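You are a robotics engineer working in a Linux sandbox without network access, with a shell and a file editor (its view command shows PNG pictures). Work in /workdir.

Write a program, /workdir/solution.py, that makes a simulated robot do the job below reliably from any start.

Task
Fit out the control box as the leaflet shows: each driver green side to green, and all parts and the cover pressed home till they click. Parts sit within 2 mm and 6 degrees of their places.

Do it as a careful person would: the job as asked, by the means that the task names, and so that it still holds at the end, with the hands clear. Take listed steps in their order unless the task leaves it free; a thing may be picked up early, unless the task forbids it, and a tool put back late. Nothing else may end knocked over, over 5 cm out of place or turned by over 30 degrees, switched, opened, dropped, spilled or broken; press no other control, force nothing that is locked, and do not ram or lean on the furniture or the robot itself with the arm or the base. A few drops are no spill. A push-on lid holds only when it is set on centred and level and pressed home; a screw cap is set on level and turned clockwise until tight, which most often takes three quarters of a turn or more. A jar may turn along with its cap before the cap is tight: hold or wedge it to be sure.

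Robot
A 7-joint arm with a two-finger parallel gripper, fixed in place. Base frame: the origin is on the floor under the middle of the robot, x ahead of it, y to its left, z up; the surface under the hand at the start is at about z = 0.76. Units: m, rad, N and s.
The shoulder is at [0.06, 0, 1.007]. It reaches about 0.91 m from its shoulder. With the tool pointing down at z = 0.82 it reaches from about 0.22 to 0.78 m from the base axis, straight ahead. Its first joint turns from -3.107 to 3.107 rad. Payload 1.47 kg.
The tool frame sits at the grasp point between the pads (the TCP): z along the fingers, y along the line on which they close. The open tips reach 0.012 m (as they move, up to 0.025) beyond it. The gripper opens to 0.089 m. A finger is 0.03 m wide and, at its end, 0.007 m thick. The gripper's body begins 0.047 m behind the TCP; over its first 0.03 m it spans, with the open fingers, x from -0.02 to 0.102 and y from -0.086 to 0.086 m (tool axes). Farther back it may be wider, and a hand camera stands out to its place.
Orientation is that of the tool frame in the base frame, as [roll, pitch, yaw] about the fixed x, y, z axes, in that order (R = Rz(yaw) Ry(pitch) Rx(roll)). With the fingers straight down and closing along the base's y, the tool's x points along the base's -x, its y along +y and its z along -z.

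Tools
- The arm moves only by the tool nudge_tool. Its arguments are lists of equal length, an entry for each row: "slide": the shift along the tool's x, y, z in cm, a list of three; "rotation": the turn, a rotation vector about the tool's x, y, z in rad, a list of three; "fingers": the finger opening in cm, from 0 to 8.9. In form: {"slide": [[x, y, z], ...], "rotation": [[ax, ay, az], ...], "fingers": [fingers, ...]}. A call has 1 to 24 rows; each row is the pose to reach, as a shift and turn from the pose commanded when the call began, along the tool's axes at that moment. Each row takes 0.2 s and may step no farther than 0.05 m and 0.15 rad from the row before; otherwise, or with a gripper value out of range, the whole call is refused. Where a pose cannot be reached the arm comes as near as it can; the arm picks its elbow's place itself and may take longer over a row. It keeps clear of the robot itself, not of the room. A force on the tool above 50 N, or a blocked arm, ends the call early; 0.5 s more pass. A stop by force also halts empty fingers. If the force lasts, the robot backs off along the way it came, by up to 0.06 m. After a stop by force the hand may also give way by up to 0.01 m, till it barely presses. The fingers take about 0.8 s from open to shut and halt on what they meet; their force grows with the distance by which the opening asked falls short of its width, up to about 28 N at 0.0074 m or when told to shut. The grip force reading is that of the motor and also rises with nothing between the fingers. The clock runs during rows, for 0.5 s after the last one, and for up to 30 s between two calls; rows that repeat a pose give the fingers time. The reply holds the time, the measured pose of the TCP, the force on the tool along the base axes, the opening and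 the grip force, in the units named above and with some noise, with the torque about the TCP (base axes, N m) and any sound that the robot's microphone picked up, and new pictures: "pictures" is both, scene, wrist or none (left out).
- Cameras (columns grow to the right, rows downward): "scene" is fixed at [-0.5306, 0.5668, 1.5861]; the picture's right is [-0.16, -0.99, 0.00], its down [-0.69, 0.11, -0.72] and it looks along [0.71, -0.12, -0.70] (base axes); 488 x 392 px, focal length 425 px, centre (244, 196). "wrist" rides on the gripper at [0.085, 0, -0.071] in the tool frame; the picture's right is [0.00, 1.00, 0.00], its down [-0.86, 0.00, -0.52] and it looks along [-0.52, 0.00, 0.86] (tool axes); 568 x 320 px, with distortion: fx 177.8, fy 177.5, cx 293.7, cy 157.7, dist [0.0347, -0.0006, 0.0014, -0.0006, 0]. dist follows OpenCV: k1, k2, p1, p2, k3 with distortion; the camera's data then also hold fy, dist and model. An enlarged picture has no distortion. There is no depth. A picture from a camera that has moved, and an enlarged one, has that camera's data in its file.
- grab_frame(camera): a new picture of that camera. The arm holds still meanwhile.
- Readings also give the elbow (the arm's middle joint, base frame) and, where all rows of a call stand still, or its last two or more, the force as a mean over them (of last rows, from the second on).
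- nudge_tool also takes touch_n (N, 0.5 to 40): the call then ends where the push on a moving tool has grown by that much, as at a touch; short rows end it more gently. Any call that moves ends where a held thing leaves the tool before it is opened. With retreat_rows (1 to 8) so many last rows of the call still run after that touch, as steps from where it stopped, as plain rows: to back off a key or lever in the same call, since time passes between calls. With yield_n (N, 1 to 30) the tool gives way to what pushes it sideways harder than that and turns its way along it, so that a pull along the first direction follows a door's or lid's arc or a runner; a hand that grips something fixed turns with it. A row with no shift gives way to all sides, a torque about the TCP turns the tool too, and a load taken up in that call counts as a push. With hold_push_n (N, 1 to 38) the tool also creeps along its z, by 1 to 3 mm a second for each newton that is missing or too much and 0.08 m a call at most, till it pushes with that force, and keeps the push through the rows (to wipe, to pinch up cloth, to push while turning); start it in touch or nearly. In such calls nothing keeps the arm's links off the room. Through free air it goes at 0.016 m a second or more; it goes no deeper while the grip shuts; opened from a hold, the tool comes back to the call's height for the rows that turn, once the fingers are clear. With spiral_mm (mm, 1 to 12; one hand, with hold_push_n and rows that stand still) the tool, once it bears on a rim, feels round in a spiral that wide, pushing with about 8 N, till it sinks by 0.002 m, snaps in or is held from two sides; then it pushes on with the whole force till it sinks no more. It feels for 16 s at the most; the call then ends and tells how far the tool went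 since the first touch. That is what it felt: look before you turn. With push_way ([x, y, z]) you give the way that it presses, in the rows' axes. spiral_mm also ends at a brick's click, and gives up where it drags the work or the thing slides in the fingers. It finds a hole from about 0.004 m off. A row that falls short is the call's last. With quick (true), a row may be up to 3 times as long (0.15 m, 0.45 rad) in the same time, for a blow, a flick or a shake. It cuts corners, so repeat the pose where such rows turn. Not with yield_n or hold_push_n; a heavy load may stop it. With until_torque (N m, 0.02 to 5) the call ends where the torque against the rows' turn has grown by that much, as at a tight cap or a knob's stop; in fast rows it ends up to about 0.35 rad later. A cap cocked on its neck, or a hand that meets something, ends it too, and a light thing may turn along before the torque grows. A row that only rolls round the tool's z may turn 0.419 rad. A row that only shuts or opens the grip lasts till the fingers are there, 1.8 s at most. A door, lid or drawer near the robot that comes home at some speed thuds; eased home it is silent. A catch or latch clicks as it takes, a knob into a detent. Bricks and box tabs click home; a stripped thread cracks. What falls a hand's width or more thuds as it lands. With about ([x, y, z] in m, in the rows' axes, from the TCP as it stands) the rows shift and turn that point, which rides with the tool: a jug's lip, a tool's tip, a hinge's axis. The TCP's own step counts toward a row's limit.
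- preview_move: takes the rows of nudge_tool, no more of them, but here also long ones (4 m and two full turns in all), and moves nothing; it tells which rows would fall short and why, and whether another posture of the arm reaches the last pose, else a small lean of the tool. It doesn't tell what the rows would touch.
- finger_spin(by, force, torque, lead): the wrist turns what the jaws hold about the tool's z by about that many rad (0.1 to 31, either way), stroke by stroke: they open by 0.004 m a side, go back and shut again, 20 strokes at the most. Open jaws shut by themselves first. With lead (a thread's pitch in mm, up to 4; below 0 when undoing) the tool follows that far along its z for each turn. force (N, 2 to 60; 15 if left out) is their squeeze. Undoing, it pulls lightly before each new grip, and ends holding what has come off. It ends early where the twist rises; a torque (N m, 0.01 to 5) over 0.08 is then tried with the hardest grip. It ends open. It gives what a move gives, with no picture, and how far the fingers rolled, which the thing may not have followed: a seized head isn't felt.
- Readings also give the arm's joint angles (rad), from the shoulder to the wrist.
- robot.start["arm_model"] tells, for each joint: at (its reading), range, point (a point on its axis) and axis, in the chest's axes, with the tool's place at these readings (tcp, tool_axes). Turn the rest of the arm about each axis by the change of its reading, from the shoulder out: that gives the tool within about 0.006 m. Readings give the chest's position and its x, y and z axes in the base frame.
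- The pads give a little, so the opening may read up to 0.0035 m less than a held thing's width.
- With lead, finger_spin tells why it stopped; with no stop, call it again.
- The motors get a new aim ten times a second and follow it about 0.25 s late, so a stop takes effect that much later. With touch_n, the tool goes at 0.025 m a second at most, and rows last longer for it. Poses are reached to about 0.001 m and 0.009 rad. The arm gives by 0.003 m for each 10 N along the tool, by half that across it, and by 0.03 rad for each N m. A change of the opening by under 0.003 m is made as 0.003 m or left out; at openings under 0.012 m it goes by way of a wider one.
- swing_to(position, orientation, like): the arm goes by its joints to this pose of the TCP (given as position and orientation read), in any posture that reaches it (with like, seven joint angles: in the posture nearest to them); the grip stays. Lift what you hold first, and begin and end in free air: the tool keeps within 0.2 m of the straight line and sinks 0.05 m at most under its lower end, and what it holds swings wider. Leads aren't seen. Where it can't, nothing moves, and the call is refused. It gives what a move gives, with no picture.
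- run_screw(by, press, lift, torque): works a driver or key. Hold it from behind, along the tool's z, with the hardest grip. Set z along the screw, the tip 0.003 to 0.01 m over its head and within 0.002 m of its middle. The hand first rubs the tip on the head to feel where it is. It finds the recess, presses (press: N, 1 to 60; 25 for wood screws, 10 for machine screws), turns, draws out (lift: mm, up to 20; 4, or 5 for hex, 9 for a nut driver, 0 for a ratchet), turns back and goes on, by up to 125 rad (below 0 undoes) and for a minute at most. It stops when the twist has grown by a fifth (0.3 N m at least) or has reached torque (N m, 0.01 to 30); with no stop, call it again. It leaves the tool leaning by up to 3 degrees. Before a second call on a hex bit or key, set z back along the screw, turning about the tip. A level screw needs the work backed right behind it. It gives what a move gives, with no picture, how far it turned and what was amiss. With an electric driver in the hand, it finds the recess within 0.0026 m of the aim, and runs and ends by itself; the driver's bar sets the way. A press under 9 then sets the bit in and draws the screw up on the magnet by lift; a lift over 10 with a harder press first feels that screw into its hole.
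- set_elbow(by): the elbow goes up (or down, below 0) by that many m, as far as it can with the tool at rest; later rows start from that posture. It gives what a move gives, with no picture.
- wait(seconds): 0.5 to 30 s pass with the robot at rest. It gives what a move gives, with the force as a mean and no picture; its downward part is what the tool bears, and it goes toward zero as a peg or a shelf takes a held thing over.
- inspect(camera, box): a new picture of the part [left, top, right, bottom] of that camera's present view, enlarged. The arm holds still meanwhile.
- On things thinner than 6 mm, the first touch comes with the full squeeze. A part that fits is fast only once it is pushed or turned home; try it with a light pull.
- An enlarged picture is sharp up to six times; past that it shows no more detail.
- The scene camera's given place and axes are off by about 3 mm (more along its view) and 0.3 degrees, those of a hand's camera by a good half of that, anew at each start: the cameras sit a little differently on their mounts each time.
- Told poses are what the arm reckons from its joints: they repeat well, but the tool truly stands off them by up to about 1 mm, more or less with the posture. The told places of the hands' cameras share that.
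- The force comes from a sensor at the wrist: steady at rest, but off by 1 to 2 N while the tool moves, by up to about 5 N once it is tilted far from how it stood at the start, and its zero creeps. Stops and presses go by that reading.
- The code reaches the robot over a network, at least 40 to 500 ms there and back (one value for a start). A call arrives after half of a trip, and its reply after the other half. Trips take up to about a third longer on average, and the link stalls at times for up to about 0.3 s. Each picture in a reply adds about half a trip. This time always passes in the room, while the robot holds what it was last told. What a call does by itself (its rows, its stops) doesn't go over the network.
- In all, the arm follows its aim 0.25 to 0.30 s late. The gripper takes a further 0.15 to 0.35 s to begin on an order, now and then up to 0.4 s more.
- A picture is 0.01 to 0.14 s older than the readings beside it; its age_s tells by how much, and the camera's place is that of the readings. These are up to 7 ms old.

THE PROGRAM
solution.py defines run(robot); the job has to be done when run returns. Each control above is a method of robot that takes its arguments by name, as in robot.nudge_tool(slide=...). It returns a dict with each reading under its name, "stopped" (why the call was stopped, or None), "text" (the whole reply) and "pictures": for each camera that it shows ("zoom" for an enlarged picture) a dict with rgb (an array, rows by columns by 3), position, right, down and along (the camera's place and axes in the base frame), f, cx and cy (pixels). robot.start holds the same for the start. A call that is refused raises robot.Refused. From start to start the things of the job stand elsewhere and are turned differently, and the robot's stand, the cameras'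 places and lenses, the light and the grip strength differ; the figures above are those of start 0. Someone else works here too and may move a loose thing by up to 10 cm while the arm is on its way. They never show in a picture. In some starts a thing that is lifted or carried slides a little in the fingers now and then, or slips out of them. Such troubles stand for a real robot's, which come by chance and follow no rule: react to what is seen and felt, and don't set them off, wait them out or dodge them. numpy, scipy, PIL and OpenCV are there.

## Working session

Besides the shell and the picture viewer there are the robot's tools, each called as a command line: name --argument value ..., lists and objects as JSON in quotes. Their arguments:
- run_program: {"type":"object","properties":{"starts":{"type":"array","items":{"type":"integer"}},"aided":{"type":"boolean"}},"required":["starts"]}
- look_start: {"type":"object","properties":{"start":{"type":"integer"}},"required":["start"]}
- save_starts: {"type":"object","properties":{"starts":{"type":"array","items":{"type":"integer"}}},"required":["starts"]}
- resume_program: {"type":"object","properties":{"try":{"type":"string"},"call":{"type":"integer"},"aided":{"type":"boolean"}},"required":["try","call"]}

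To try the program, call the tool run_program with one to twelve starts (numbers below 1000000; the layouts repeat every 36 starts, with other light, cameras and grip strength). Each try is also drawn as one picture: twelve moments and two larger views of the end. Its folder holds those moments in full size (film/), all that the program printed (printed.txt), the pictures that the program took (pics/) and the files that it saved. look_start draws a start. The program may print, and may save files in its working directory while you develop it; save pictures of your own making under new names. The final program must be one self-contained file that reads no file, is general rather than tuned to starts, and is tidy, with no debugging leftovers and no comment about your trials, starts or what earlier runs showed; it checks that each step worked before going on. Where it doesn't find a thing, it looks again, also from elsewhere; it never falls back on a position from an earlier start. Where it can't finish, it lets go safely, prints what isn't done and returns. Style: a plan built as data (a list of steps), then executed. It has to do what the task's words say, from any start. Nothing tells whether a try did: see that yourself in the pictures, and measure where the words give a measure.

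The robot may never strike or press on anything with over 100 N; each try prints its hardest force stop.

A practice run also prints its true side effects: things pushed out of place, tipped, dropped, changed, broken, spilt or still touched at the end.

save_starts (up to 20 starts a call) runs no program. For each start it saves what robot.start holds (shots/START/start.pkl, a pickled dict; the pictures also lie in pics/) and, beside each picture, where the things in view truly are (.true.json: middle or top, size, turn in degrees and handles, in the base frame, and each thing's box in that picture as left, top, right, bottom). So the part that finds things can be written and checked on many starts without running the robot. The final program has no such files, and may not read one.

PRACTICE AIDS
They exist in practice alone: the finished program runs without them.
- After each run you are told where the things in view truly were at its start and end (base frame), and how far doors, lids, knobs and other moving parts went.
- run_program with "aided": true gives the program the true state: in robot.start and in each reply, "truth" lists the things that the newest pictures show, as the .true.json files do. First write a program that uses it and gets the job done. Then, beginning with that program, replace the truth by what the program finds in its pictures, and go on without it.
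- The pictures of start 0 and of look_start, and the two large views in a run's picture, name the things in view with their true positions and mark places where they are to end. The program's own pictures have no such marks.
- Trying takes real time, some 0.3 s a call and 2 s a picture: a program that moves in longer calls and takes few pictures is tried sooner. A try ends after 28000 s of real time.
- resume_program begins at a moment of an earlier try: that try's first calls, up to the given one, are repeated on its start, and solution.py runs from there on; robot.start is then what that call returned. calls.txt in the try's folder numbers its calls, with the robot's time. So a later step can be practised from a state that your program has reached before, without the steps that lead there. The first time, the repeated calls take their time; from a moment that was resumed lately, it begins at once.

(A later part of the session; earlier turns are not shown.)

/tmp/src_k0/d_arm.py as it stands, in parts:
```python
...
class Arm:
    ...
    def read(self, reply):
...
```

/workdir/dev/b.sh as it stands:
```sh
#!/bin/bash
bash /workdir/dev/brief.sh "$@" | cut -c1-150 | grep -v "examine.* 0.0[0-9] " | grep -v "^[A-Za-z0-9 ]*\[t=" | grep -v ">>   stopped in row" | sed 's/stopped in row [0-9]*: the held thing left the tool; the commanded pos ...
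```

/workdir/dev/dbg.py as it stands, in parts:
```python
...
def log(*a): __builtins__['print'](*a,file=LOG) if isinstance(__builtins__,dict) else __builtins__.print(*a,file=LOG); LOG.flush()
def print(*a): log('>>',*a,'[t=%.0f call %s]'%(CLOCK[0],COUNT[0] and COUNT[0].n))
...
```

```bash
cd /workdir; bash dev/b.sh 052 | cut -c1-170; python3 dev/drops.py | grep 052
```

```text
#### 052_start108
    stage [680. -10. 760.] head 1.07 edge [285. 275. 760.] cover [645. 137. 760.] box [482. 289. 760.] mount [ 1.2  2.1 -5.6]
    examine [393. 235. 768.] 0.34 [388. 230. 768.] tilt 102 head 50 err 0.7,0 pic 0
    STOP stopped in row 3: the force on the tool passed its limit at 50 N (the  ['heard: snap'] tip [464. 337. 788.] F [ 0.35  0.24 28.58] w 20.400000
    STOP DROP [] tip [492. 241. 806.] F [ 0.3  0.6 -0.1] w 0.0
    examine [473. 236. 786.] 0.33 [470. 245. 789.] tilt 67 head -19 err 1.2,-0 pic 23
    STOP DROP [] tip [532. 278. 795.] F [ 0.36  0.5  -0.08] w 0.0
    grasp 13.7 tip [691. 254. 768.] z [-0.22  0.38 -0.9 ] cam -1.0 open 34/24 cov 0.67 strain 1.7 risk 0.6 4.6
    SHOVE [692. 247. 770.] -> [741. 172. 770.] z [ 0.26  0.15 -0.95]
    examine [688.  -3. 771.] 0.35 [688.  -3. 765.] tilt 0 head 150 err 0.6,0 pic 32
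    SHOVE [342. 574. 762.] -> [339. 546. 762.] z [ 0.    0.68 -0.73]
    held 0.48 d [-1.4 -0.2 -1.7] [ 0. -0. -0.] tilt 0.3/1 err [ 2. -1. -2.] pic 52
    >> END cpu 162 rss 362 [(-1, -1), (-1, -1), (-1, -1)] [t=1834 call 803]
#### 052_start150
    stage [ 478. -420.  760.] head 0.30 edge [392.   0. 760.] cover [ 493. -152.  760.] box [512. 115. 760.] mount [ 0.4 -0.8 -3.1]
    >>   the fingers don't hold it as they should [t=247 call 126]
    grasp 8.9 tip [530. 359. 773.] z [-0.29  0.08 -0.96] cam -0.3 open 30/20 cov 0.41 strain 0.0 risk 0.4 4.0
    >>   something is in the way [t=461 call 230]
    stage [ 478. -420.  760.] head 0.30 edge [392.   0. 760.] cover [ 495. -153.  760.] box [512. 115. 760.] mount [ 0.3 -1.  -3. ]
    >>   the fingers don't hold it as they should [t=650 call 314]
    early touch 13.6 [-0.1  0.   0.6]
    put_aside
    examine [ 488. -420.  771.] 0.34 [ 488. -423.  765.] tilt 0 head -17 err 0.4,0 pic 19
    STOP stopped in row 2: the force on the tool passed its limit at 50 N (the  ['heard: snap'] tip [533. 134. 787.] F [0.4 0.1 0. ] w 20.400000000000
    STOP DROP [] tip [ 536. -311.  794.] F [-0.6 -0.2  0. ] w 0.0
    held 0.27 d [-0.  -0.1 -4.6] [-0.5  0.1  0. ]  pic 53
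    early touch 7.4 [-1.3 -0.9  0.1]
    >> END cpu 137 rss 354 [(-1, -1), (-1, -1), (-1, -1)] [t=1517 call 757]
#### 052_start157
    stage [ 530. -460.  760.] head 0.30 edge [444.   0. 760.] cover [ 558. -326.  760.] box [607. -60. 760.] mount [-1.  -0.  -4.1]
    >>   something is in the way [t=433 call 226]
    stage [ 530. -460.  760.] head 0.30 edge [444.   0. 760.] cover [ 559. -327.  760.] box [607. -60. 760.] mount [-1.3 -0.2 -3.9]
    early touch 10.2 [ 0.   0.1 -2.4]
    >> END cpu 125 rss 352 [(-1, -1), (-1, -1), (-1, -1)] [t=1340 call 712]
#### 052_start162
    stage [ 482. -420.  760.] head 0.30 edge [396.   0. 760.] cover [ 537. -232.  760.] box [581.  31. 760.] mount [-0.1  1.9  0.2]
    STOP stopped in row 3: the force on the tool passed its limit at 50 N (the  ['heard: snap'] tip [609.  78. 804.] F [ 3.54  0.11 27.07] w 0.0
    early touch 8.1 [-0.3  0.3  0. ]
    >> END cpu 119 rss 350 [(-1, -1), (-1, -1), (-1, -1)] [t=1264 call 686]
#### 052_start166
    stage [ 530. -480.  760.] head 0.30 edge [444.   0. 760.] cover [ 599. -327.  760.] box [620. -50. 760.] mount [ 1.3  1.4 -4.5]
    >>   the fingers don't hold it as they should [t=67 call 34]
    >>   the fingers caught hold of something else [t=199 call 90]
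    grasp 2.2 tip [ 541. -480.  766.] z [ 0. -0. -1.] cam 0.7 open 30/20 cov 0.90 strain 0.2 risk 5.0 0.0
    examine [632. 141. 773.] 0.35 [624. 142. 773.] tilt 101 head -1 err 0.6,-1 pic 9
    >>   the fingers caught hold of something else [t=432 call 199]
    >>   the fingers caught hold of something else [t=574 call 270]
    early touch 7.6 [-0.3  0.  -1. ]
    >> END cpu 128 rss 348 [(-1, -1), (-1, -1), (-1, -1)] [t=1525 call 731]
#### 052_start168
    stage [ 582. -440.  760.] head 0.30 edge [496.   0. 760.] cover [ 674. -190.  760.] box [623.  72. 760.] mount [ 0.   0.5 -3.3]
    SHOVE [686. 245. 767.] -> [697. 241. 766.] z [ 0. -0. -1.]
    held 0.19 d [0.1 0.  0. ] [-0.1 -0.  -0.1]  pic 55
    early touch 7.2 [-0.3  0.  -0.3]
    >> END cpu 117 rss 347 [(-1, -1), (-1, -1), (-1, -1)] [t=1376 call 734]
052_start108 extruder driver h 46 depth 125 -> 112 dist 22 weight stage 313
052_start108 extruder driver h 35 depth 180 -> 273 dist 162 rim stage 323
052_start150 bed relay    h 34 depth 144 -> 135 dist 37 weight stage 123
```

```bash
cd /workdir; cat src/a_geom.py src/b_shapes.py; cat dev/mk.sh
```

```text
"""Fit out the control box: four drivers, two fuses, the relay and the cover.

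The parts lie on their sides. Each one is carried to a clear spot at the bench's
front edge, gripped there from the side, turned upright, lined up over its socket
with the wrist camera and pressed home. Lengths are in mm, angles in rad, and a
pose is a 4 x 4 matrix in the base frame.
"""
import re
from collections import namedtuple
from contextlib import suppress
from functools import lru_cache
from itertools import product

import cv2
import numpy as np
from numpy.lib.stride_tricks import sliding_window_view
from scipy.spatial import ConvexHull
from scipy.spatial.transform import Rotation

BENCH = 760.0
X, Y, Z = np.eye(3)
AROUND = 0 * X, X, -X, Y, -Y


class Trouble(Exception):
    """A step did not go as planned and may be tried again."""


class NoRoom(Trouble):
    """The hand can't get to a place."""


# ---------------------------------------------------------------- geometry

def unit(v):
    return v / np.maximum(np.linalg.norm(v, axis=-1, keepdims=True), 1e-12)


def shift(v):
    pose = np.eye(4)
    pose[:3, 3] = v
    return pose


def turn(v):
    pose = np.eye(4)
    pose[:3, :3] = cv2.Rodrigues(np.asarray(v, float))[0]
    return pose


FLIPS = np.eye(4), turn(np.pi * Z)


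def turn_about(point, v):
    return shift(point) @ turn(v) @ shift(-point)


def turn_onto(a, b):
    """The shortest turn that takes one direction onto another, as a vector."""
    return unit(np.cross(a, b)) * np.arccos(np.clip(a @ b, -1, 1))


def inverse(pose):
    return np.linalg.inv(pose)


def carry(pose, points):
    return np.asarray(points) @ pose[:3, :3].T + pose[:3, 3]


def turn_vector(pose):
    return Rotation.from_matrix(pose[:3, :3]).as_rotvec()


def heading(v):
    return np.arctan2(v[1], v[0])


def level(angle):
    return np.array([np.cos(angle), np.sin(angle), 0.0])


def wrap(angle, period=2 * np.pi):
    return (angle + period / 2) % period - period / 2


def axes_of(pose):
    return shift(-pose[:3, 3]) @ pose


def lattice(*axes):
    return np.stack(np.meshgrid(*axes, indexing="ij"), -1).reshape(-1, len(axes))


def sheet(xs, ys, z):
    return lattice(xs, ys, [z]).reshape(len(xs), len(ys), 3)


def gap(a, b):
    """The level distance between two points."""
    return np.linalg.norm((a - b)[:2])


class Shape:
    """A rigid thing made of blocks (x0, x1, y0, y1, z0, z1, colour)."""

    def __init__(self, blocks, step=1.2):
        self.blocks = blocks
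        bounds = np.array([b[:6] for b in blocks], float).reshape(-1, 3, 2)
        self.lo, self.hi = bounds.min(2), bounds.max(2)
        self.colours = sorted({b[6] for b in blocks})
        self.colour = np.array([self.colours.index(b[6]) for b in blocks])
        self.middle = (self.lo.min(0) + self.hi.max(0)) / 2
        self.radius = np.linalg.norm(self.hi.max(0) - self.middle)
        self.corners = np.concatenate([lattice(*b) for b in bounds])
        sides = ConvexHull(self.corners).equations
        weight = np.average((self.lo + self.hi) / 2, 0, (self.hi - self.lo).prod(1))
        feet = weight - (sides @ [*weight, 1])[:, None] * sides[:, :3]
        self.rests = -sides[(feet @ sides[:, :3].T + sides[:, 3]).max(1) < 1e-6, :3]
        points, axes = [], []
        for lo, hi in zip(self.lo, self.hi):
            for axis in range(3):
                count = min(int((hi - lo)[axis] / step), 24)
                spans = [(lo[k], hi[k]) for k in range(3)]
                spans[axis] = np.linspace(lo[axis], hi[axis], count + 2)[1:-1]
                points.append(lattice(*spans))
                axes += [axis] * (4 * count)
        self.edge_points, self.edge_ways = np.concatenate(points), np.eye(3)[axes]

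    def cast(self, origin, rays):
        """Each ray's first hit: distance in ray lengths, block (-1: none) and face axis."""
        slope = (1 / np.where(np.abs(rays) < 1e-9, 1e-9, rays)).astype(np.float32)
        enter, leave = [], np.inf
        for k in range(3):
            a = slope[:, k, None] * (self.lo[:, k] - origin[k]).astype(np.float32)
            b = slope[:, k, None] * (self.hi[:, k] - origin[k]).astype(np.float32)
            enter.append(np.minimum(a, b))
            leave = np.minimum(leave, np.maximum(a, b))
        hit = np.maximum(np.maximum(enter[0], enter[1]), enter[2])
        hit[(hit > leave) | (hit < 0)] = np.inf
        rows, block = np.arange(len(rays)), hit.argmin(1)
        face = np.argmax([e[rows, block] for e in enter], 0)
        hit = hit[rows, block]
        return hit, np.where(np.isfinite(hit), block, -1), face

    def lowest(self, pose):
        return carry(pose, self.corners)[:, 2].min()

    def settled(self, pose, floor=BENCH):
        """The nearest pose in which the shape rests on a level floor."""
        ups = self.rests @ pose[:3, :3].T
        pose = turn_about(carry(pose, self.middle), turn_onto(ups[ups[:, 2].argmax()], Z)) @ pose
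        return shift(Z * (floor - self.lowest(pose))) @ pose

    def height(self, points):
        """The height of the shape's top at the points (in the shape's frame); 0 beside it."""
        over = ((points[:, None, :2] > self.lo[:, :2]) & (points[:, None, :2] < self.hi[:, :2])).all(2)
        return (over * self.hi[:, 2]).max(1)

    def cheeks(self, axis):
        """Points on the two outermost faces across an axis, which a grip along it bears on."""
        sides = []
        for bounds, end in ((self.lo, self.lo[:, axis].min()), (self.hi, self.hi[:, axis].max())):
            outer = np.abs(bounds[:, axis] - end) < 0.5
            lo, hi = self.lo[outer].min(0), self.hi[outer].max(0)
            lo[axis] = hi[axis] = end
            sides.append(np.unique(lattice(*np.linspace(lo, hi, 13)[1::2].T), axis=0))
        return np.array(sides)

    def distance(self, points):
        """How far the points (in the shape's frame) are from the shape."""
        gaps = np.maximum(np.maximum(self.lo - points[:, None], points[:, None] - self.hi), 0)
        return np.sqrt((gaps ** 2).sum(2).min(1))


def surface(things, points):
    """The height of the bench, or of whichever of the (shape, pose) pairs stands there."""
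    tops = [pose[2, 3] + shape.height(carry(inverse(pose), points)) for shape, pose in things]
    return np.max([np.where(top > pose[2, 3], top, 0) for top, (_, pose) in zip(tops, things)]
                  + [np.full(len(points), BENCH)], 0)
# ---------------------------------------------------------------- the things
# A part's origin is the middle of the face that sits on its socket; its pins point along -z.

PIN = 5.5


def driver_shape(colour):
    blocks = [(-7.6, 7.6, -10.15, 10.15, 2.5, 4.1, colour), (-5, 5, -3, 9, 4.1, 7.1, colour)]
    blocks += [(-5, 5, y, y + 1, 7.1, 17.1, colour) for y in np.linspace(-3, 8, 5)]
    for side, strip in ((-1, "green"), (1, "black")):
        blocks += [(side * 5.1, side * 7.6, -10.15, 10.15, *z, strip) for z in ((0, 2.5), (4.1, 4.9))]
        blocks += [(side * 6.03, side * 6.67, y - 0.32, y + 0.32, -PIN, 0, "brass")
                   for y in 2.54 * (np.arange(8) - 3.5)]
    return Shape(blocks, 1.4)


def fuse_shape(colour):
    return Shape([(-1.8, 1.8, -9.25, 9.25, 0, 10.5, colour), (-2.5, 2.5, -9.55, 9.55, 10.5, 12.3, colour)]
                 + [(-0.32, 0.32, side * 2.1, side * 7.25, -PIN, 0, "brass") for side in (-1, 1)], 0.8)


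def relay_shape():
    return Shape([(-7.6, 7.6, -11.2, 11.2, 0, 24.9, "blue")]
                 + [(x * 4.1, x * 4.9, y * 3.2, y * 8.1, -PIN, 0, "brass") for x in (-1, 1) for y in (-1, 1)], 0.9)


def box_shape():
    blocks = [(-70, 70, -52.5, 52.5, 0, 14, "black"), (-64.8, 64.8, -47.3, 47.3, 14, 18.3, "board")]
    for side in (-1, 1):
        blocks += [(side * 64.8, side * 66.9, -49.4, 49.4, 14, 19, "black"),
                   (-64.8, 64.8, side * 47.3, side * 49.4, 14, 19, "black")]
    for x in (-45, -15, 15, 45):
        blocks += [(x - 10.05, x, 12.45, 37.55, 18.3, 27, "green"), (x, x + 10.05, 12.45, 37.55, 18.3, 27, "black")]
    for x, half_x, half_y in ((-45, 3.8, 10.65), (-17, 3.8, 10.65), (16, 8.3, 11.4)):
        blocks.append((x - half_x, x + half_x, -21 - half_y, -21 + half_y, 18.3, 27, "white"))
    return Shape(blocks, 2.5)


def tray_shape():
    nests = [(x, 27.5, 10, 12.6) for x in (-68, -22.7, 22.7, 68)]
    nests += [(-54, -27.5, 8.3, 11.4), (0, -27.5, 3.8, 10.7), (54, -27.5, 3.8, 10.7)]
    return Shape([(-87.5, 87.5, -49.5, 49.5, 0, 5, "pink")]
                 + [(x - a, x + a, y - b, y + b, 5, 12, "pink") for x, y, a, b in nests], 3)


BOX, TRAY = box_shape(), tray_shape()
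COVER = Shape([(-70, 70, -52.5, 52.5, 0, 43, "smoke"), (-19.8, 19.8, -19.8, 19.8, 43, 57, "black")], 2.5)
# The teal test cradle's clamp is too clear to be seen, and stands open beyond the cradle's side.
CLAMP = Shape([(-46, 46, side * near, side * far, *z, "clear") for side in (-1, 1)
               for near, far, z in ((40, 76, (30, 85)), (52, 104, (85, 142)))], 50)
COVER_SEAT = shift(16 * Z)

# bite: how far above the seat the fingers' corner goes in a grip from the side.
# solid: the share of its outline that its colour fills at the least.
Part = namedtuple("Part", "name shape colour seat keyed bite solid", defaults=[0.6])


def driver(name, shape, colour, x):
    return Part(name, shape, colour, shift([x, 25, 27]), True, 5.0, 0.18)


MOTOR_DRIVER = driver_shape("purple")
PARTS = [
    driver("X driver", MOTOR_DRIVER, "purple", -45),
    driver("Y driver", MOTOR_DRIVER, "purple", -15),
    driver("Z driver", MOTOR_DRIVER, "purple", 15),
    driver("extruder driver", driver_shape("orange"), "orange", 45),
    Part("10 A fuse", fuse_shape("red"), "red", shift([-45, -21, 27]), False, 6.0),
    Part("20 A fuse", fuse_shape("yellow"), "yellow", shift([-17, -21, 27]), False, 6.0),
    Part("bed relay", relay_shape(), "blue", shift([16, -21, 27]), False, 10.0),
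]
#!/bin/bash
# mk.sh [extra files]: concatenates src/*.py and extras -> solution.py
cd /workdir; cat src/*.py "$@" > solution.py; python3 -m py_compile solution.py
```

```bash
cd /workdir; for s in 150 157; do grep -B7 -A12 "something is in the way" runs/052_start$s/log.txt | cut -c1-190; echo; done; grep -B4 -A6 "caught hold" runs/052_start166/log.txt | cut -c1-170; grep -c "in the way" runs/04[1235]*/log.txt runs/050*/log.txt | grep -v ":0"
```

```text
   press (True, np.float64(4.9)) z0 792.8 0.7@5 1.0@6 1.4@10 2.7@12 3.2@15 5.6@14 side 3
   press (False, np.float64(0.9)) z0 803.6 0.1@4 0.5@8 0.8@11 0.9@15 0.9@18 1.0@22 1.0@26 1.0@30 1.0@33 1.0@38 side 2
   sits True share 0.91 sup 0.36 [ 1.  0. -1.] pic 14
>> fit the Z driver [t=436 call 220]
== ck 71047_220
  examine [527. 362. 773.] 0.43 [533. 358. 773.] tilt 102 head 165 err 0.9,0 pic 15
   grasp 8.9 tip [530. 359. 773.] z [-0.29  0.08 -0.96] cam -0.3 open 30/20 cov 0.41 strain 0.0 risk 0.4 4.0
>>   something is in the way [t=461 call 230]
   survey
stage [ 478. -420.  760.] head 0.30 edge [392.   0. 760.] cover [ 495. -153.  760.] box [512. 115. 760.] mount [ 0.3 -1.  -3. ]
== ck 71047_255
  examine [527. 360. 772.] 0.36 [533. 358. 773.] tilt 102 head 165 err 0.4,0 pic 16
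   grasp 7.8 tip [543. 361. 776.] z [ 0.68  0.06 -0.73] cam 0.1 open 36/26 cov 0.58 strain 0.1 risk 0.0 0.1
   gripped w 20.4 held [-9.8  0.8 21. ]
   weight 0.22
  examine [ 473. -422.  767.] 0.44 [ 477. -422.  768.] tilt 102 head -152 err 0.5,0 pic 17
   gripped w 20.4 held [-6.3 -0.  26.9]
  examine [ 487. -420.  771.] 0.48 [ 488. -419.  765.] tilt 0 head 27 err 0.6,0 pic 18
   grasp 0.3 tip [ 488. -419.  766.] z [-0.  0. -1.] cam -2.7 open 30/20 cov 0.90 strain 0.3 risk 0.0 0.0
   gripped w 20.4 held [-0.2  0.  24.9]

   press (True, np.float64(5.3)) z0 793.1 0.4@4 1.0@6 1.3@9 1.5@12 1.7@14 2.5@17 2.6@19 4.1@20 5.7@22 side 2
   press (False, np.float64(1.2)) z0 804.1 0.2@3 0.3@7 0.4@9 0.5@13 1.0@16 1.1@19 1.2@22 1.3@26 1.3@28 1.3@31 1.3@34 1.4@37 side 3
   sits True share 0.88 sup 0.40 [ 0. -0. -0.] pic 13
>> fit the Z driver [t=405 call 216]
== ck 52437_216
  examine [768. -46. 768.] 0.49 [764. -50. 768.] tilt 102 head 62 err 0.2,0 pic 14
   grasp 10.8 tip [769. -55. 771.] z [ 0.15 -0.67 -0.73] cam 1.8 open 40/30 cov 0.33 strain 0.1 risk 0.0 0.0
>>   something is in the way [t=433 call 226]
   survey
stage [ 530. -460.  760.] head 0.30 edge [444.   0. 760.] cover [ 559. -327.  760.] box [607. -60. 760.] mount [-1.3 -0.2 -3.9]
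== ck 52437_251
  examine [767. -45. 767.] 0.51 [764. -50. 768.] tilt 102 head 63 err 0.3,0 pic 15
   grasp 9.5 tip [769. -55. 770.] z [ 0.13 -0.55 -0.83] cam 1.8 open 40/30 cov 0.42 strain 0.2 risk 0.0 0.0
   gripped w 27.3 held [ 6.1 -1.5 22.3]
   weight 0.11
  examine [ 525. -462.  767.] 0.52 [ 533. -460.  768.] tilt 102 head -162 err 0.5,0 pic 16
   gripped w 20.4 held [-6.2  0.  26.1]
  examine [ 540. -460.  771.] 0.59 [ 540. -459.  765.] tilt 0 head 41 err 0.8,0 pic 17
   grasp -0.8 tip [ 540. -459.  766.] z [ 0. -0. -1.] cam -2.4 open 30/20 cov 0.90 strain 0.2 risk 0.0 0.0
   gripped w 20.4 held [-0.4  0.  24.6]

   gripped w 20.3 held [-6.5  0.  26.3]
  examine [ 539. -480.  771.] 0.52 [ 541. -479.  765.] tilt 0 head 40 err 1.1,0 pic 3
   grasp -2.8 tip [ 541. -479.  766.] z [ 0. -0. -1.] cam 0.7 open 30/20 cov 0.90 strain 0.2 risk 0.0 0.0
   gripped w 20.3 held [-0.1 -0.  25.1]
>>   the fingers caught hold of something else [t=199 call 90]
== ck 27784_92
  examine [ 541. -479.  771.] 0.53 [ 541. -480.  765.] tilt 0 head 40 err 1.0,0 pic 4
   grasp 2.2 tip [ 541. -480.  766.] z [ 0. -0. -1.] cam 0.7 open 30/20 cov 0.90 strain 0.2 risk 5.0 0.0
   gripped w 20.3 held [-0.3  0.  25. ]
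   weight 0.09
   held 0.51 d [-1.   0.2  0.1] [-0.1 -0.1  0.1] tilt 0.3/0 err [-1.  0.  0.] pic 5
--
   gripped w 20.3 held [-7.2  0.  26.2]
  examine [ 540. -481.  771.] 0.47 [ 542. -479.  765.] tilt 0 head 37 err 0.9,0 pic 11
   grasp -0.8 tip [ 542. -479.  766.] z [ 0. -0. -1.] cam 0.7 open 30/20 cov 0.90 strain 0.2 risk 0.0 0.0
   gripped w 20.3 held [ 0. -0. 25.]
>>   the fingers caught hold of something else [t=432 call 199]
== ck 27784_201
  examine [ 542. -479.  771.] 0.54 [ 542. -479.  765.] tilt 0 head 38 err 0.6,0 pic 12
   grasp 3.7 tip [ 542. -479.  766.] z [ 0. -0. -1.] cam -2.5 open 30/20 cov 0.90 strain 0.2 risk 2.5 0.0
   gripped w 20.3 held [ 0.3  0.  24.9]
   weight 0.12
   held 0.38 d [-0.4 -0.2 -0.4] [ 0.1 -0.1  0.2] tilt 0.2/0 err [-0.  0. -0.] pic 13
--
== ck 27784_254
  examine [712. 134. 768.] 0.43 [682. 144. 768.] tilt 102 head -149 err 0.7,0 pic 17
   grasp 2.5 tip [680. 144. 761.] z [ 0.  0. -1.] cam 0.2 open 33/23 cov 0.88 strain 0.0 risk 0.0 0.0
   gripped w 20.8 held [ 2.4 -0.8 17.9]
>>   the fingers caught hold of something else [t=574 call 270]
== ck 27784_272
  examine [677. 142. 767.] 0.57 [682. 145. 768.] tilt 102 head -154 err 0.6,0 pic 18
   grasp 4.2 tip [669. 138. 761.] z [ 0.  0. -1.] cam 0.5 open 30/20 cov 0.81 strain 0.0 risk 2.0 0.0
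   gripped w 20.3 held [14.3  0.  17.9]
   weight 0.44
  examine [ 525. -482.  767.] 0.55 [ 530. -480.  768.] tilt 102 head -163 err 0.7,0 pic 19
runs/041_start49/log.txt:1
runs/042_start42/log.txt:1
```

```bash
cd /workdir; python3 - <<'EOF'
import glob,re,numpy as np
R=[]
for f in sorted(glob.glob('runs/0[3-9]*/log.txt')):
    s=open(f).read(); w=np.array([float(x) for x in re.findall(r'weight (-?[\d.]+)',s)])
    if len(w)>6: R.append((round(w.std(),2),round(w.mean(),2),w.min(),w.max(),s.count('caught hold'),f[5:-8]))
for r in sorted(R)[-16:]: print(*r)
print(np.percentile([r[0] for r in R],[10,50,90]), sum(r[4] for r in R),len(R))
EOF
grep -B3 "caught hold" runs/0[34]*/log.txt runs/050*/log.txt | grep grasp | cut -c1-150; sed -n 222,232p runs/052_start157/calls.txt;  sed -n 226,232p runs/052_start150/calls.txt
```

```text
0.19 0.25 -0.08 0.49 3 052_start166
0.2 0.1 -0.24 0.43 0 045_start56
0.2 0.12 -0.31 0.55 1 050_start23
0.2 0.15 -0.33 0.45 1 045_start58
0.2 0.16 -0.24 0.58 1 043_start23
0.2 0.25 -0.03 0.54 1 043_start21
0.2 0.26 -0.16 0.5 0 052_start168
0.21 0.15 -0.35 0.58 1 039_start40
0.21 0.15 -0.29 0.55 0 045_start59
0.21 0.19 -0.31 0.5 0 039_start45
0.23 0.18 -0.32 0.51 0 037_start54
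0.25 -0.06 -0.45 0.5 0 037_start41
0.25 0.13 -0.45 0.59 0 041_start49
0.27 0.15 -0.29 0.53 0 045_start60
0.27 0.19 -0.25 0.59 0 045_start57
0.35 -0.01 -0.71 0.5 1 030_start16
[0.1   0.14  0.224] 11 54
runs/030_start16/log.txt-   grasp 1.3 tip [459. 175. 761.] z [ 0.  0. -1.] cam 1.7 open 29/19 cov 0.79 strain 0.1 risk 0.0 0.0
runs/039_start40/log.txt-   grasp 3.0 tip [784.  59. 764.] z [ 0.12  0.08 -0.99] cam 0.6 open 26/16 cov 0.83 strain 0.2 risk 0.2 0.0
runs/043_start21/log.txt-   grasp 1.0 tip [692. 153. 761.] z [ 0.  0. -1.] cam -1.1 open 32/22 cov 0.88 strain 0.1 risk 0.0 0.3
runs/043_start23/log.txt-   grasp -2.8 tip [ 589. -440.  766.] z [-0. -0. -1.] cam 1.2 open 30/20 cov 0.90 strain 0.3 risk 0.0 0.0
runs/045_start23/log.txt-   grasp -2.8 tip [ 588. -441.  766.] z [ 0. -0. -1.] cam 1.1 open 30/20 cov 0.90 strain 0.2 risk 0.0 0.0
runs/045_start58/log.txt-   grasp 0.7 tip [492.  30. 761.] z [ 0.  0. -1.] cam 0.6 open 30/20 cov 0.88 strain 0.0 risk 0.0 0.0
runs/050_start117/log.txt-   grasp 1.9 tip [747. 108. 761.] z [ 0.  0. -1.] cam 0.5 open 29/19 cov 0.74 strain 0.5 risk 0.0 0.0
runs/050_start23/log.txt-   grasp 0.5 tip [ 625. -296.  761.] z [ 0.  0. -1.] cam 0.8 open 30/20 cov 0.91 strain 0.1 risk 0.0 0.0
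222 413.6 s inspect
223 426.2 s nudge_tool
224 430.5 s nudge_tool
225 432.0 s nudge_tool
226 433.4 s nudge_tool
227 434.9 s nudge_tool
228 436.5 s nudge_tool
229 438.0 s nudge_tool
230 440.2 s nudge_tool
231 444.7 s nudge_tool
232 445.6 s set_elbow
226 445.8 s inspect
227 455.6 s nudge_tool
228 458.1 s nudge_tool
229 459.5 s nudge_tool
230 461.0 s nudge_tool
231 462.5 s nudge_tool
232 464.2 s nudge_tool
```

```bash
cd /workdir; cat > solution.py <<'EOF'
import numpy as np, cv2
def run(robot):
    print(robot.start['text'][:900])
    r=robot.grab_frame(camera='scene'); c=r['pictures']['scene']
    d=np.array(robot.start['position'])+[0,0,.04]-np.array(c['position']); z=d@c['along']
    u,v=c['cx']+c['f']*(d@c['right'])/z,c['cy']+c['f']*(d@c['down'])/z
    r=robot.inspect(camera='scene',box=[int(max(u-75,0)),int(max(v-60,0)),int(min(u+75,488)),int(v+60)])
    r=robot.grab_frame(camera='wrist')
    print(robot.wait(seconds=1)['text'][:400])
EOF
```

```text
(no output)
```

resume_program --try "052_start150" --call 229 --aided true

```text
start 150: the program ran to its end; ended at 462 s after 4 calls; force stops 0; side effects: none; picture: runs/053_start150/film.png
truly, at the start (base frame, m): control box middle [0.512, 0.115, 0.774], turned -16.0 degrees; motor driver middle [0.528, 0.36, 0.772], turned 165.0 degrees; motor driver middle [0.456, 0.243, 0.767], turned -71.0 degrees; motor driver middle [0.643, 0.179, 0.767], turned -8.0 degrees; extruder driver middle [0.431, 0.319, 0.767], turned 112.0 degrees; ten-amp fuse middle [0.599, 0.029, 0.762], turned 56.0 degrees; twenty-amp fuse middle [0.514, 0.01, 0.762], turned -169.0 degrees; bed relay middle [0.638, 0.275, 0.768], turned -115.0 degrees; fan cover middle [0.492, -0.154, 0.789], turned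 80.0 degrees; antistatic holder middle [0.542, 0.29, 0.766], turned -90.0 degrees
truly, at the end (base frame, m): control box middle [0.512, 0.115, 0.774], turned -16.0 degrees; motor driver middle [0.528, 0.36, 0.772], turned 165.0 degrees; motor driver middle [0.505, 0.143, 0.792], turned -16.0 degrees; motor driver middle [0.476, 0.152, 0.792], turned -16.0 degrees; extruder driver middle [0.431, 0.319, 0.767], turned 112.0 degrees; ten-amp fuse middle [0.599, 0.029, 0.762], turned 56.0 degrees; bed relay middle [0.638, 0.275, 0.768], turned -115.0 degrees; fan cover middle [0.492, -0.154, 0.789], turned 80.0 degrees; antistatic holder middle [0.542, 0.29, 0.766], turned -90.0 degrees; driver board middle [0.705, 0.29, 0.764], turned -82.0 degrees; control box leaflet middle [0.55, 0.624, 0.893], turned -78.0 degrees; plywood tag middle [0.795, 0.28, 0.762], turned -96.0 degrees; flux brush middle [0.665, 0.09, 0.769], turned -90.0 degrees; soldering station middle [0.824, 0.49, 0.805], turned -90.0 degrees; test cradle clamp middle [0.75, 0.057, 0.847], turned to 105.0 degrees (shut 0.0, open 105.0); drill charging dock middle [0.935, 0.295, 0.772], turned -90.0 degrees
truly, parts that move: test cradle clamp turns from 0 (shut) to 105 (open) degrees: 105 at the start, 105 to 105 on the way, 105 at the end; heat gun trigger slides from 0 (shut) to 8 (open) mm: -0 at the start, -0 to -0 on the way, -0 at the end
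clock: 459.5
position: [0.5372, 0.3575, 0.8577]
orientation: [-3.136, 0.302, -0.251]
contact_force: [-0.1, -0.1, 0.1]
moment: [0.01, -0.02, -0.03]
gripper_width: 0.03
grip_force: 0.0
joint angles: [0.389, 0.714, 0.246, 1.347, 0.07, 1.295, 0.82]
elbow: [0.2681, 0.0989, 1.1951]
joints allow a turn about the tool's z of: [2.443, -4.363]
chest position: [-0.0, -0.0, 1.007]
chest axes: [[1.0, 0.0, 0.0], [0.0, 1.0, 0.0], [0.0, 0.0, 1.0]]
stopped in row 2: the force on the tool changed by as much as was asked; the commanded pose now lies on the row's line, as far along as the tool got
clock: 462.0
position: [0.5373, 0.3577, 0.8582]
orientation: [-3.136, 0.302, -0.26]
contact_force: [0.1, 0.1, 0.0]
mean force: [0.1, -0.01, -0.04]
moment: [-0.01, 0.01, -0.02]
gripper_width: 0.03
grip_force: 0.1
joint angles: [0.389, 0.712, 0.246, 1.349, 0.072, 1.293, 0.827]
elbow: [0.2679, 0.099, 1.196]
chest position: [-0.0, -0.0, 1.007]
chest axes: [[1.0, 0.0, 0.0], [0.0, 1.0, 0.0], [0.0, 0.0,
```

resume_program --try "052_start157" --call 225 --aided true

```text
start 157: the program ran to its end; ended at 434 s after 4 calls; force stops 0; side effects: none; picture: runs/054_start157/film.png
truly, at the start (base frame, m): control box middle [0.607, -0.06, 0.774], turned -90.0 degrees; motor driver middle [0.767, -0.045, 0.767], turned 63.0 degrees; motor driver middle [0.52, 0.033, 0.767], turned 40.0 degrees; motor driver middle [0.519, 0.111, 0.767], turned 17.0 degrees; extruder driver middle [0.493, 0.218, 0.767], turned 78.0 degrees; ten-amp fuse middle [0.703, 0.144, 0.762], turned 38.0 degrees; twenty-amp fuse middle [0.586, -0.194, 0.762], turned 175.0 degrees; bed relay middle [0.494, -0.04, 0.768], turned 123.0 degrees; fan cover middle [0.558, -0.325, 0.789], turned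 -21.0 degrees
truly, at the end (base frame, m): control box middle [0.607, -0.06, 0.774], turned -90.0 degrees; motor driver middle [0.767, -0.045, 0.767], turned 63.0 degrees; motor driver middle [0.632, -0.015, 0.792], turned -90.0 degrees; motor driver middle [0.632, -0.045, 0.792], turned -90.0 degrees; extruder driver middle [0.493, 0.218, 0.767], turned 78.0 degrees; ten-amp fuse middle [0.703, 0.144, 0.762], turned 38.0 degrees; twenty-amp fuse middle [0.586, -0.194, 0.762], turned 175.0 degrees; bed relay middle [0.494, -0.04, 0.768], turned 123.0 degrees; fan cover middle [0.558, -0.325, 0.789], turned -21.0 degrees; test cradle clamp middle [0.802, -0.093, 0.847], turned to 105.0 degrees (shut 0.0, open 105.0); flux brush middle [0.715, -0.06, 0.769], turned -90.0 degrees; lithium cell middle [0.811, 0.009, 0.769], turned -85.0 degrees; lithium cell middle [0.748, 0.019, 0.769], turned -85.0 degrees; black banana plug middle [0.844, -0.141, 0.793], turned -91.0 degrees; black test lead middle [0.862, -0.099, 0.775]; test cradle middle [0.806, -0.16, 0.776], turned -91.0 degrees
truly, parts that move: test cradle clamp turns from 0 (shut) to 105 (open) degrees: 105 at the start, 105 to 105 on the way, 105 at the end; soldering station power switch turns from -12 (shut) to 12 (open) degrees: -12 at the start, -12 to -12 on the way, -12 at the end; heat gun trigger slides from 0 (shut) to 8 (open) mm: -0 at the start, -0 to -0 on the way, -0 at the end; bench power supply volts dial turns from 0 (shut) to 270 (open) degrees: 0 at the start, 0 to 0 on the way, 0 at the end
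clock: 432.0
position: [0.7672, -0.064, 0.8477]
orientation: [3.138, -0.752, -0.782]
contact_force: [-1.0, 0.0, 0.5]
moment: [0.01, -0.06, 0.07]
gripper_width: 0.03
grip_force: 0.1
joint angles: [0.368, 0.749, -0.482, 1.634, -0.672, 0.379, 1.447]
elbow: [0.2869, 0.0621, 1.19]
joints allow a turn about the tool's z of: [2.618, -4.712]
chest position: [0.0002, 0.0, 1.0071]
chest axes: [[1.0, 0.0, 0.0], [0.0, 1.0, 0.0], [0.0, 0.0, 1.0]]
stopped in row 3: the force on the tool changed by as much as was asked; the commanded pose now lies on the row's line, as far along as the tool got
clock: 434.1
position: [0.7673, -0.064, 0.8485]
orientation: [3.14, -0.752, -0.782]
contact_force: [-1.0, -0.1, 0.3]
mean force: [-0.98, -0.08, 0.42]
moment: [0.01, -0.08, 0.07]
gripper_width: 0.03
grip_force: 0.1
joint angles: [0.368, 0.747, -0.482, 1.634, -0.672, 0.379, 1.447]
elbow: [0.286, 0.0612, 1.19]
chest position: [0.0002, 0.0, 1.0071]
chest axes: [[1.0, 0.0, 0.0], [0.0, 1.0, 0.0], [0.0,
```

```bash
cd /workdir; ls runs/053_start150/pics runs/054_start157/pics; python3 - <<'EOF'
import cv2,glob,numpy as np
rows=[]
for r in ('053_start150','054_start157'):
    fs=sorted(glob.glob('/workdir/runs/%s/pics/*.png'%r)); ims=[cv2.imread(f) for f in fs[-2:]]
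    rows.append(np.concatenate([cv2.resize(i,(int(i.shape[1]*420/i.shape[0]),420)) for i in ims],1))
w=min(r.shape[1] for r in rows); cv2.imwrite('/tmp/m.png',np.concatenate([r[:,:w] for r in rows]))
EOF
```

```text
runs/053_start150/pics:
270_scene.json
270_scene.png
271_zoom.json
271_zoom.png
272_wrist.json
272_wrist.png

runs/054_start157/pics:
264_scene.json
264_scene.png
265_zoom.json
265_zoom.png
266_wrist.json
266_wrist.png
```

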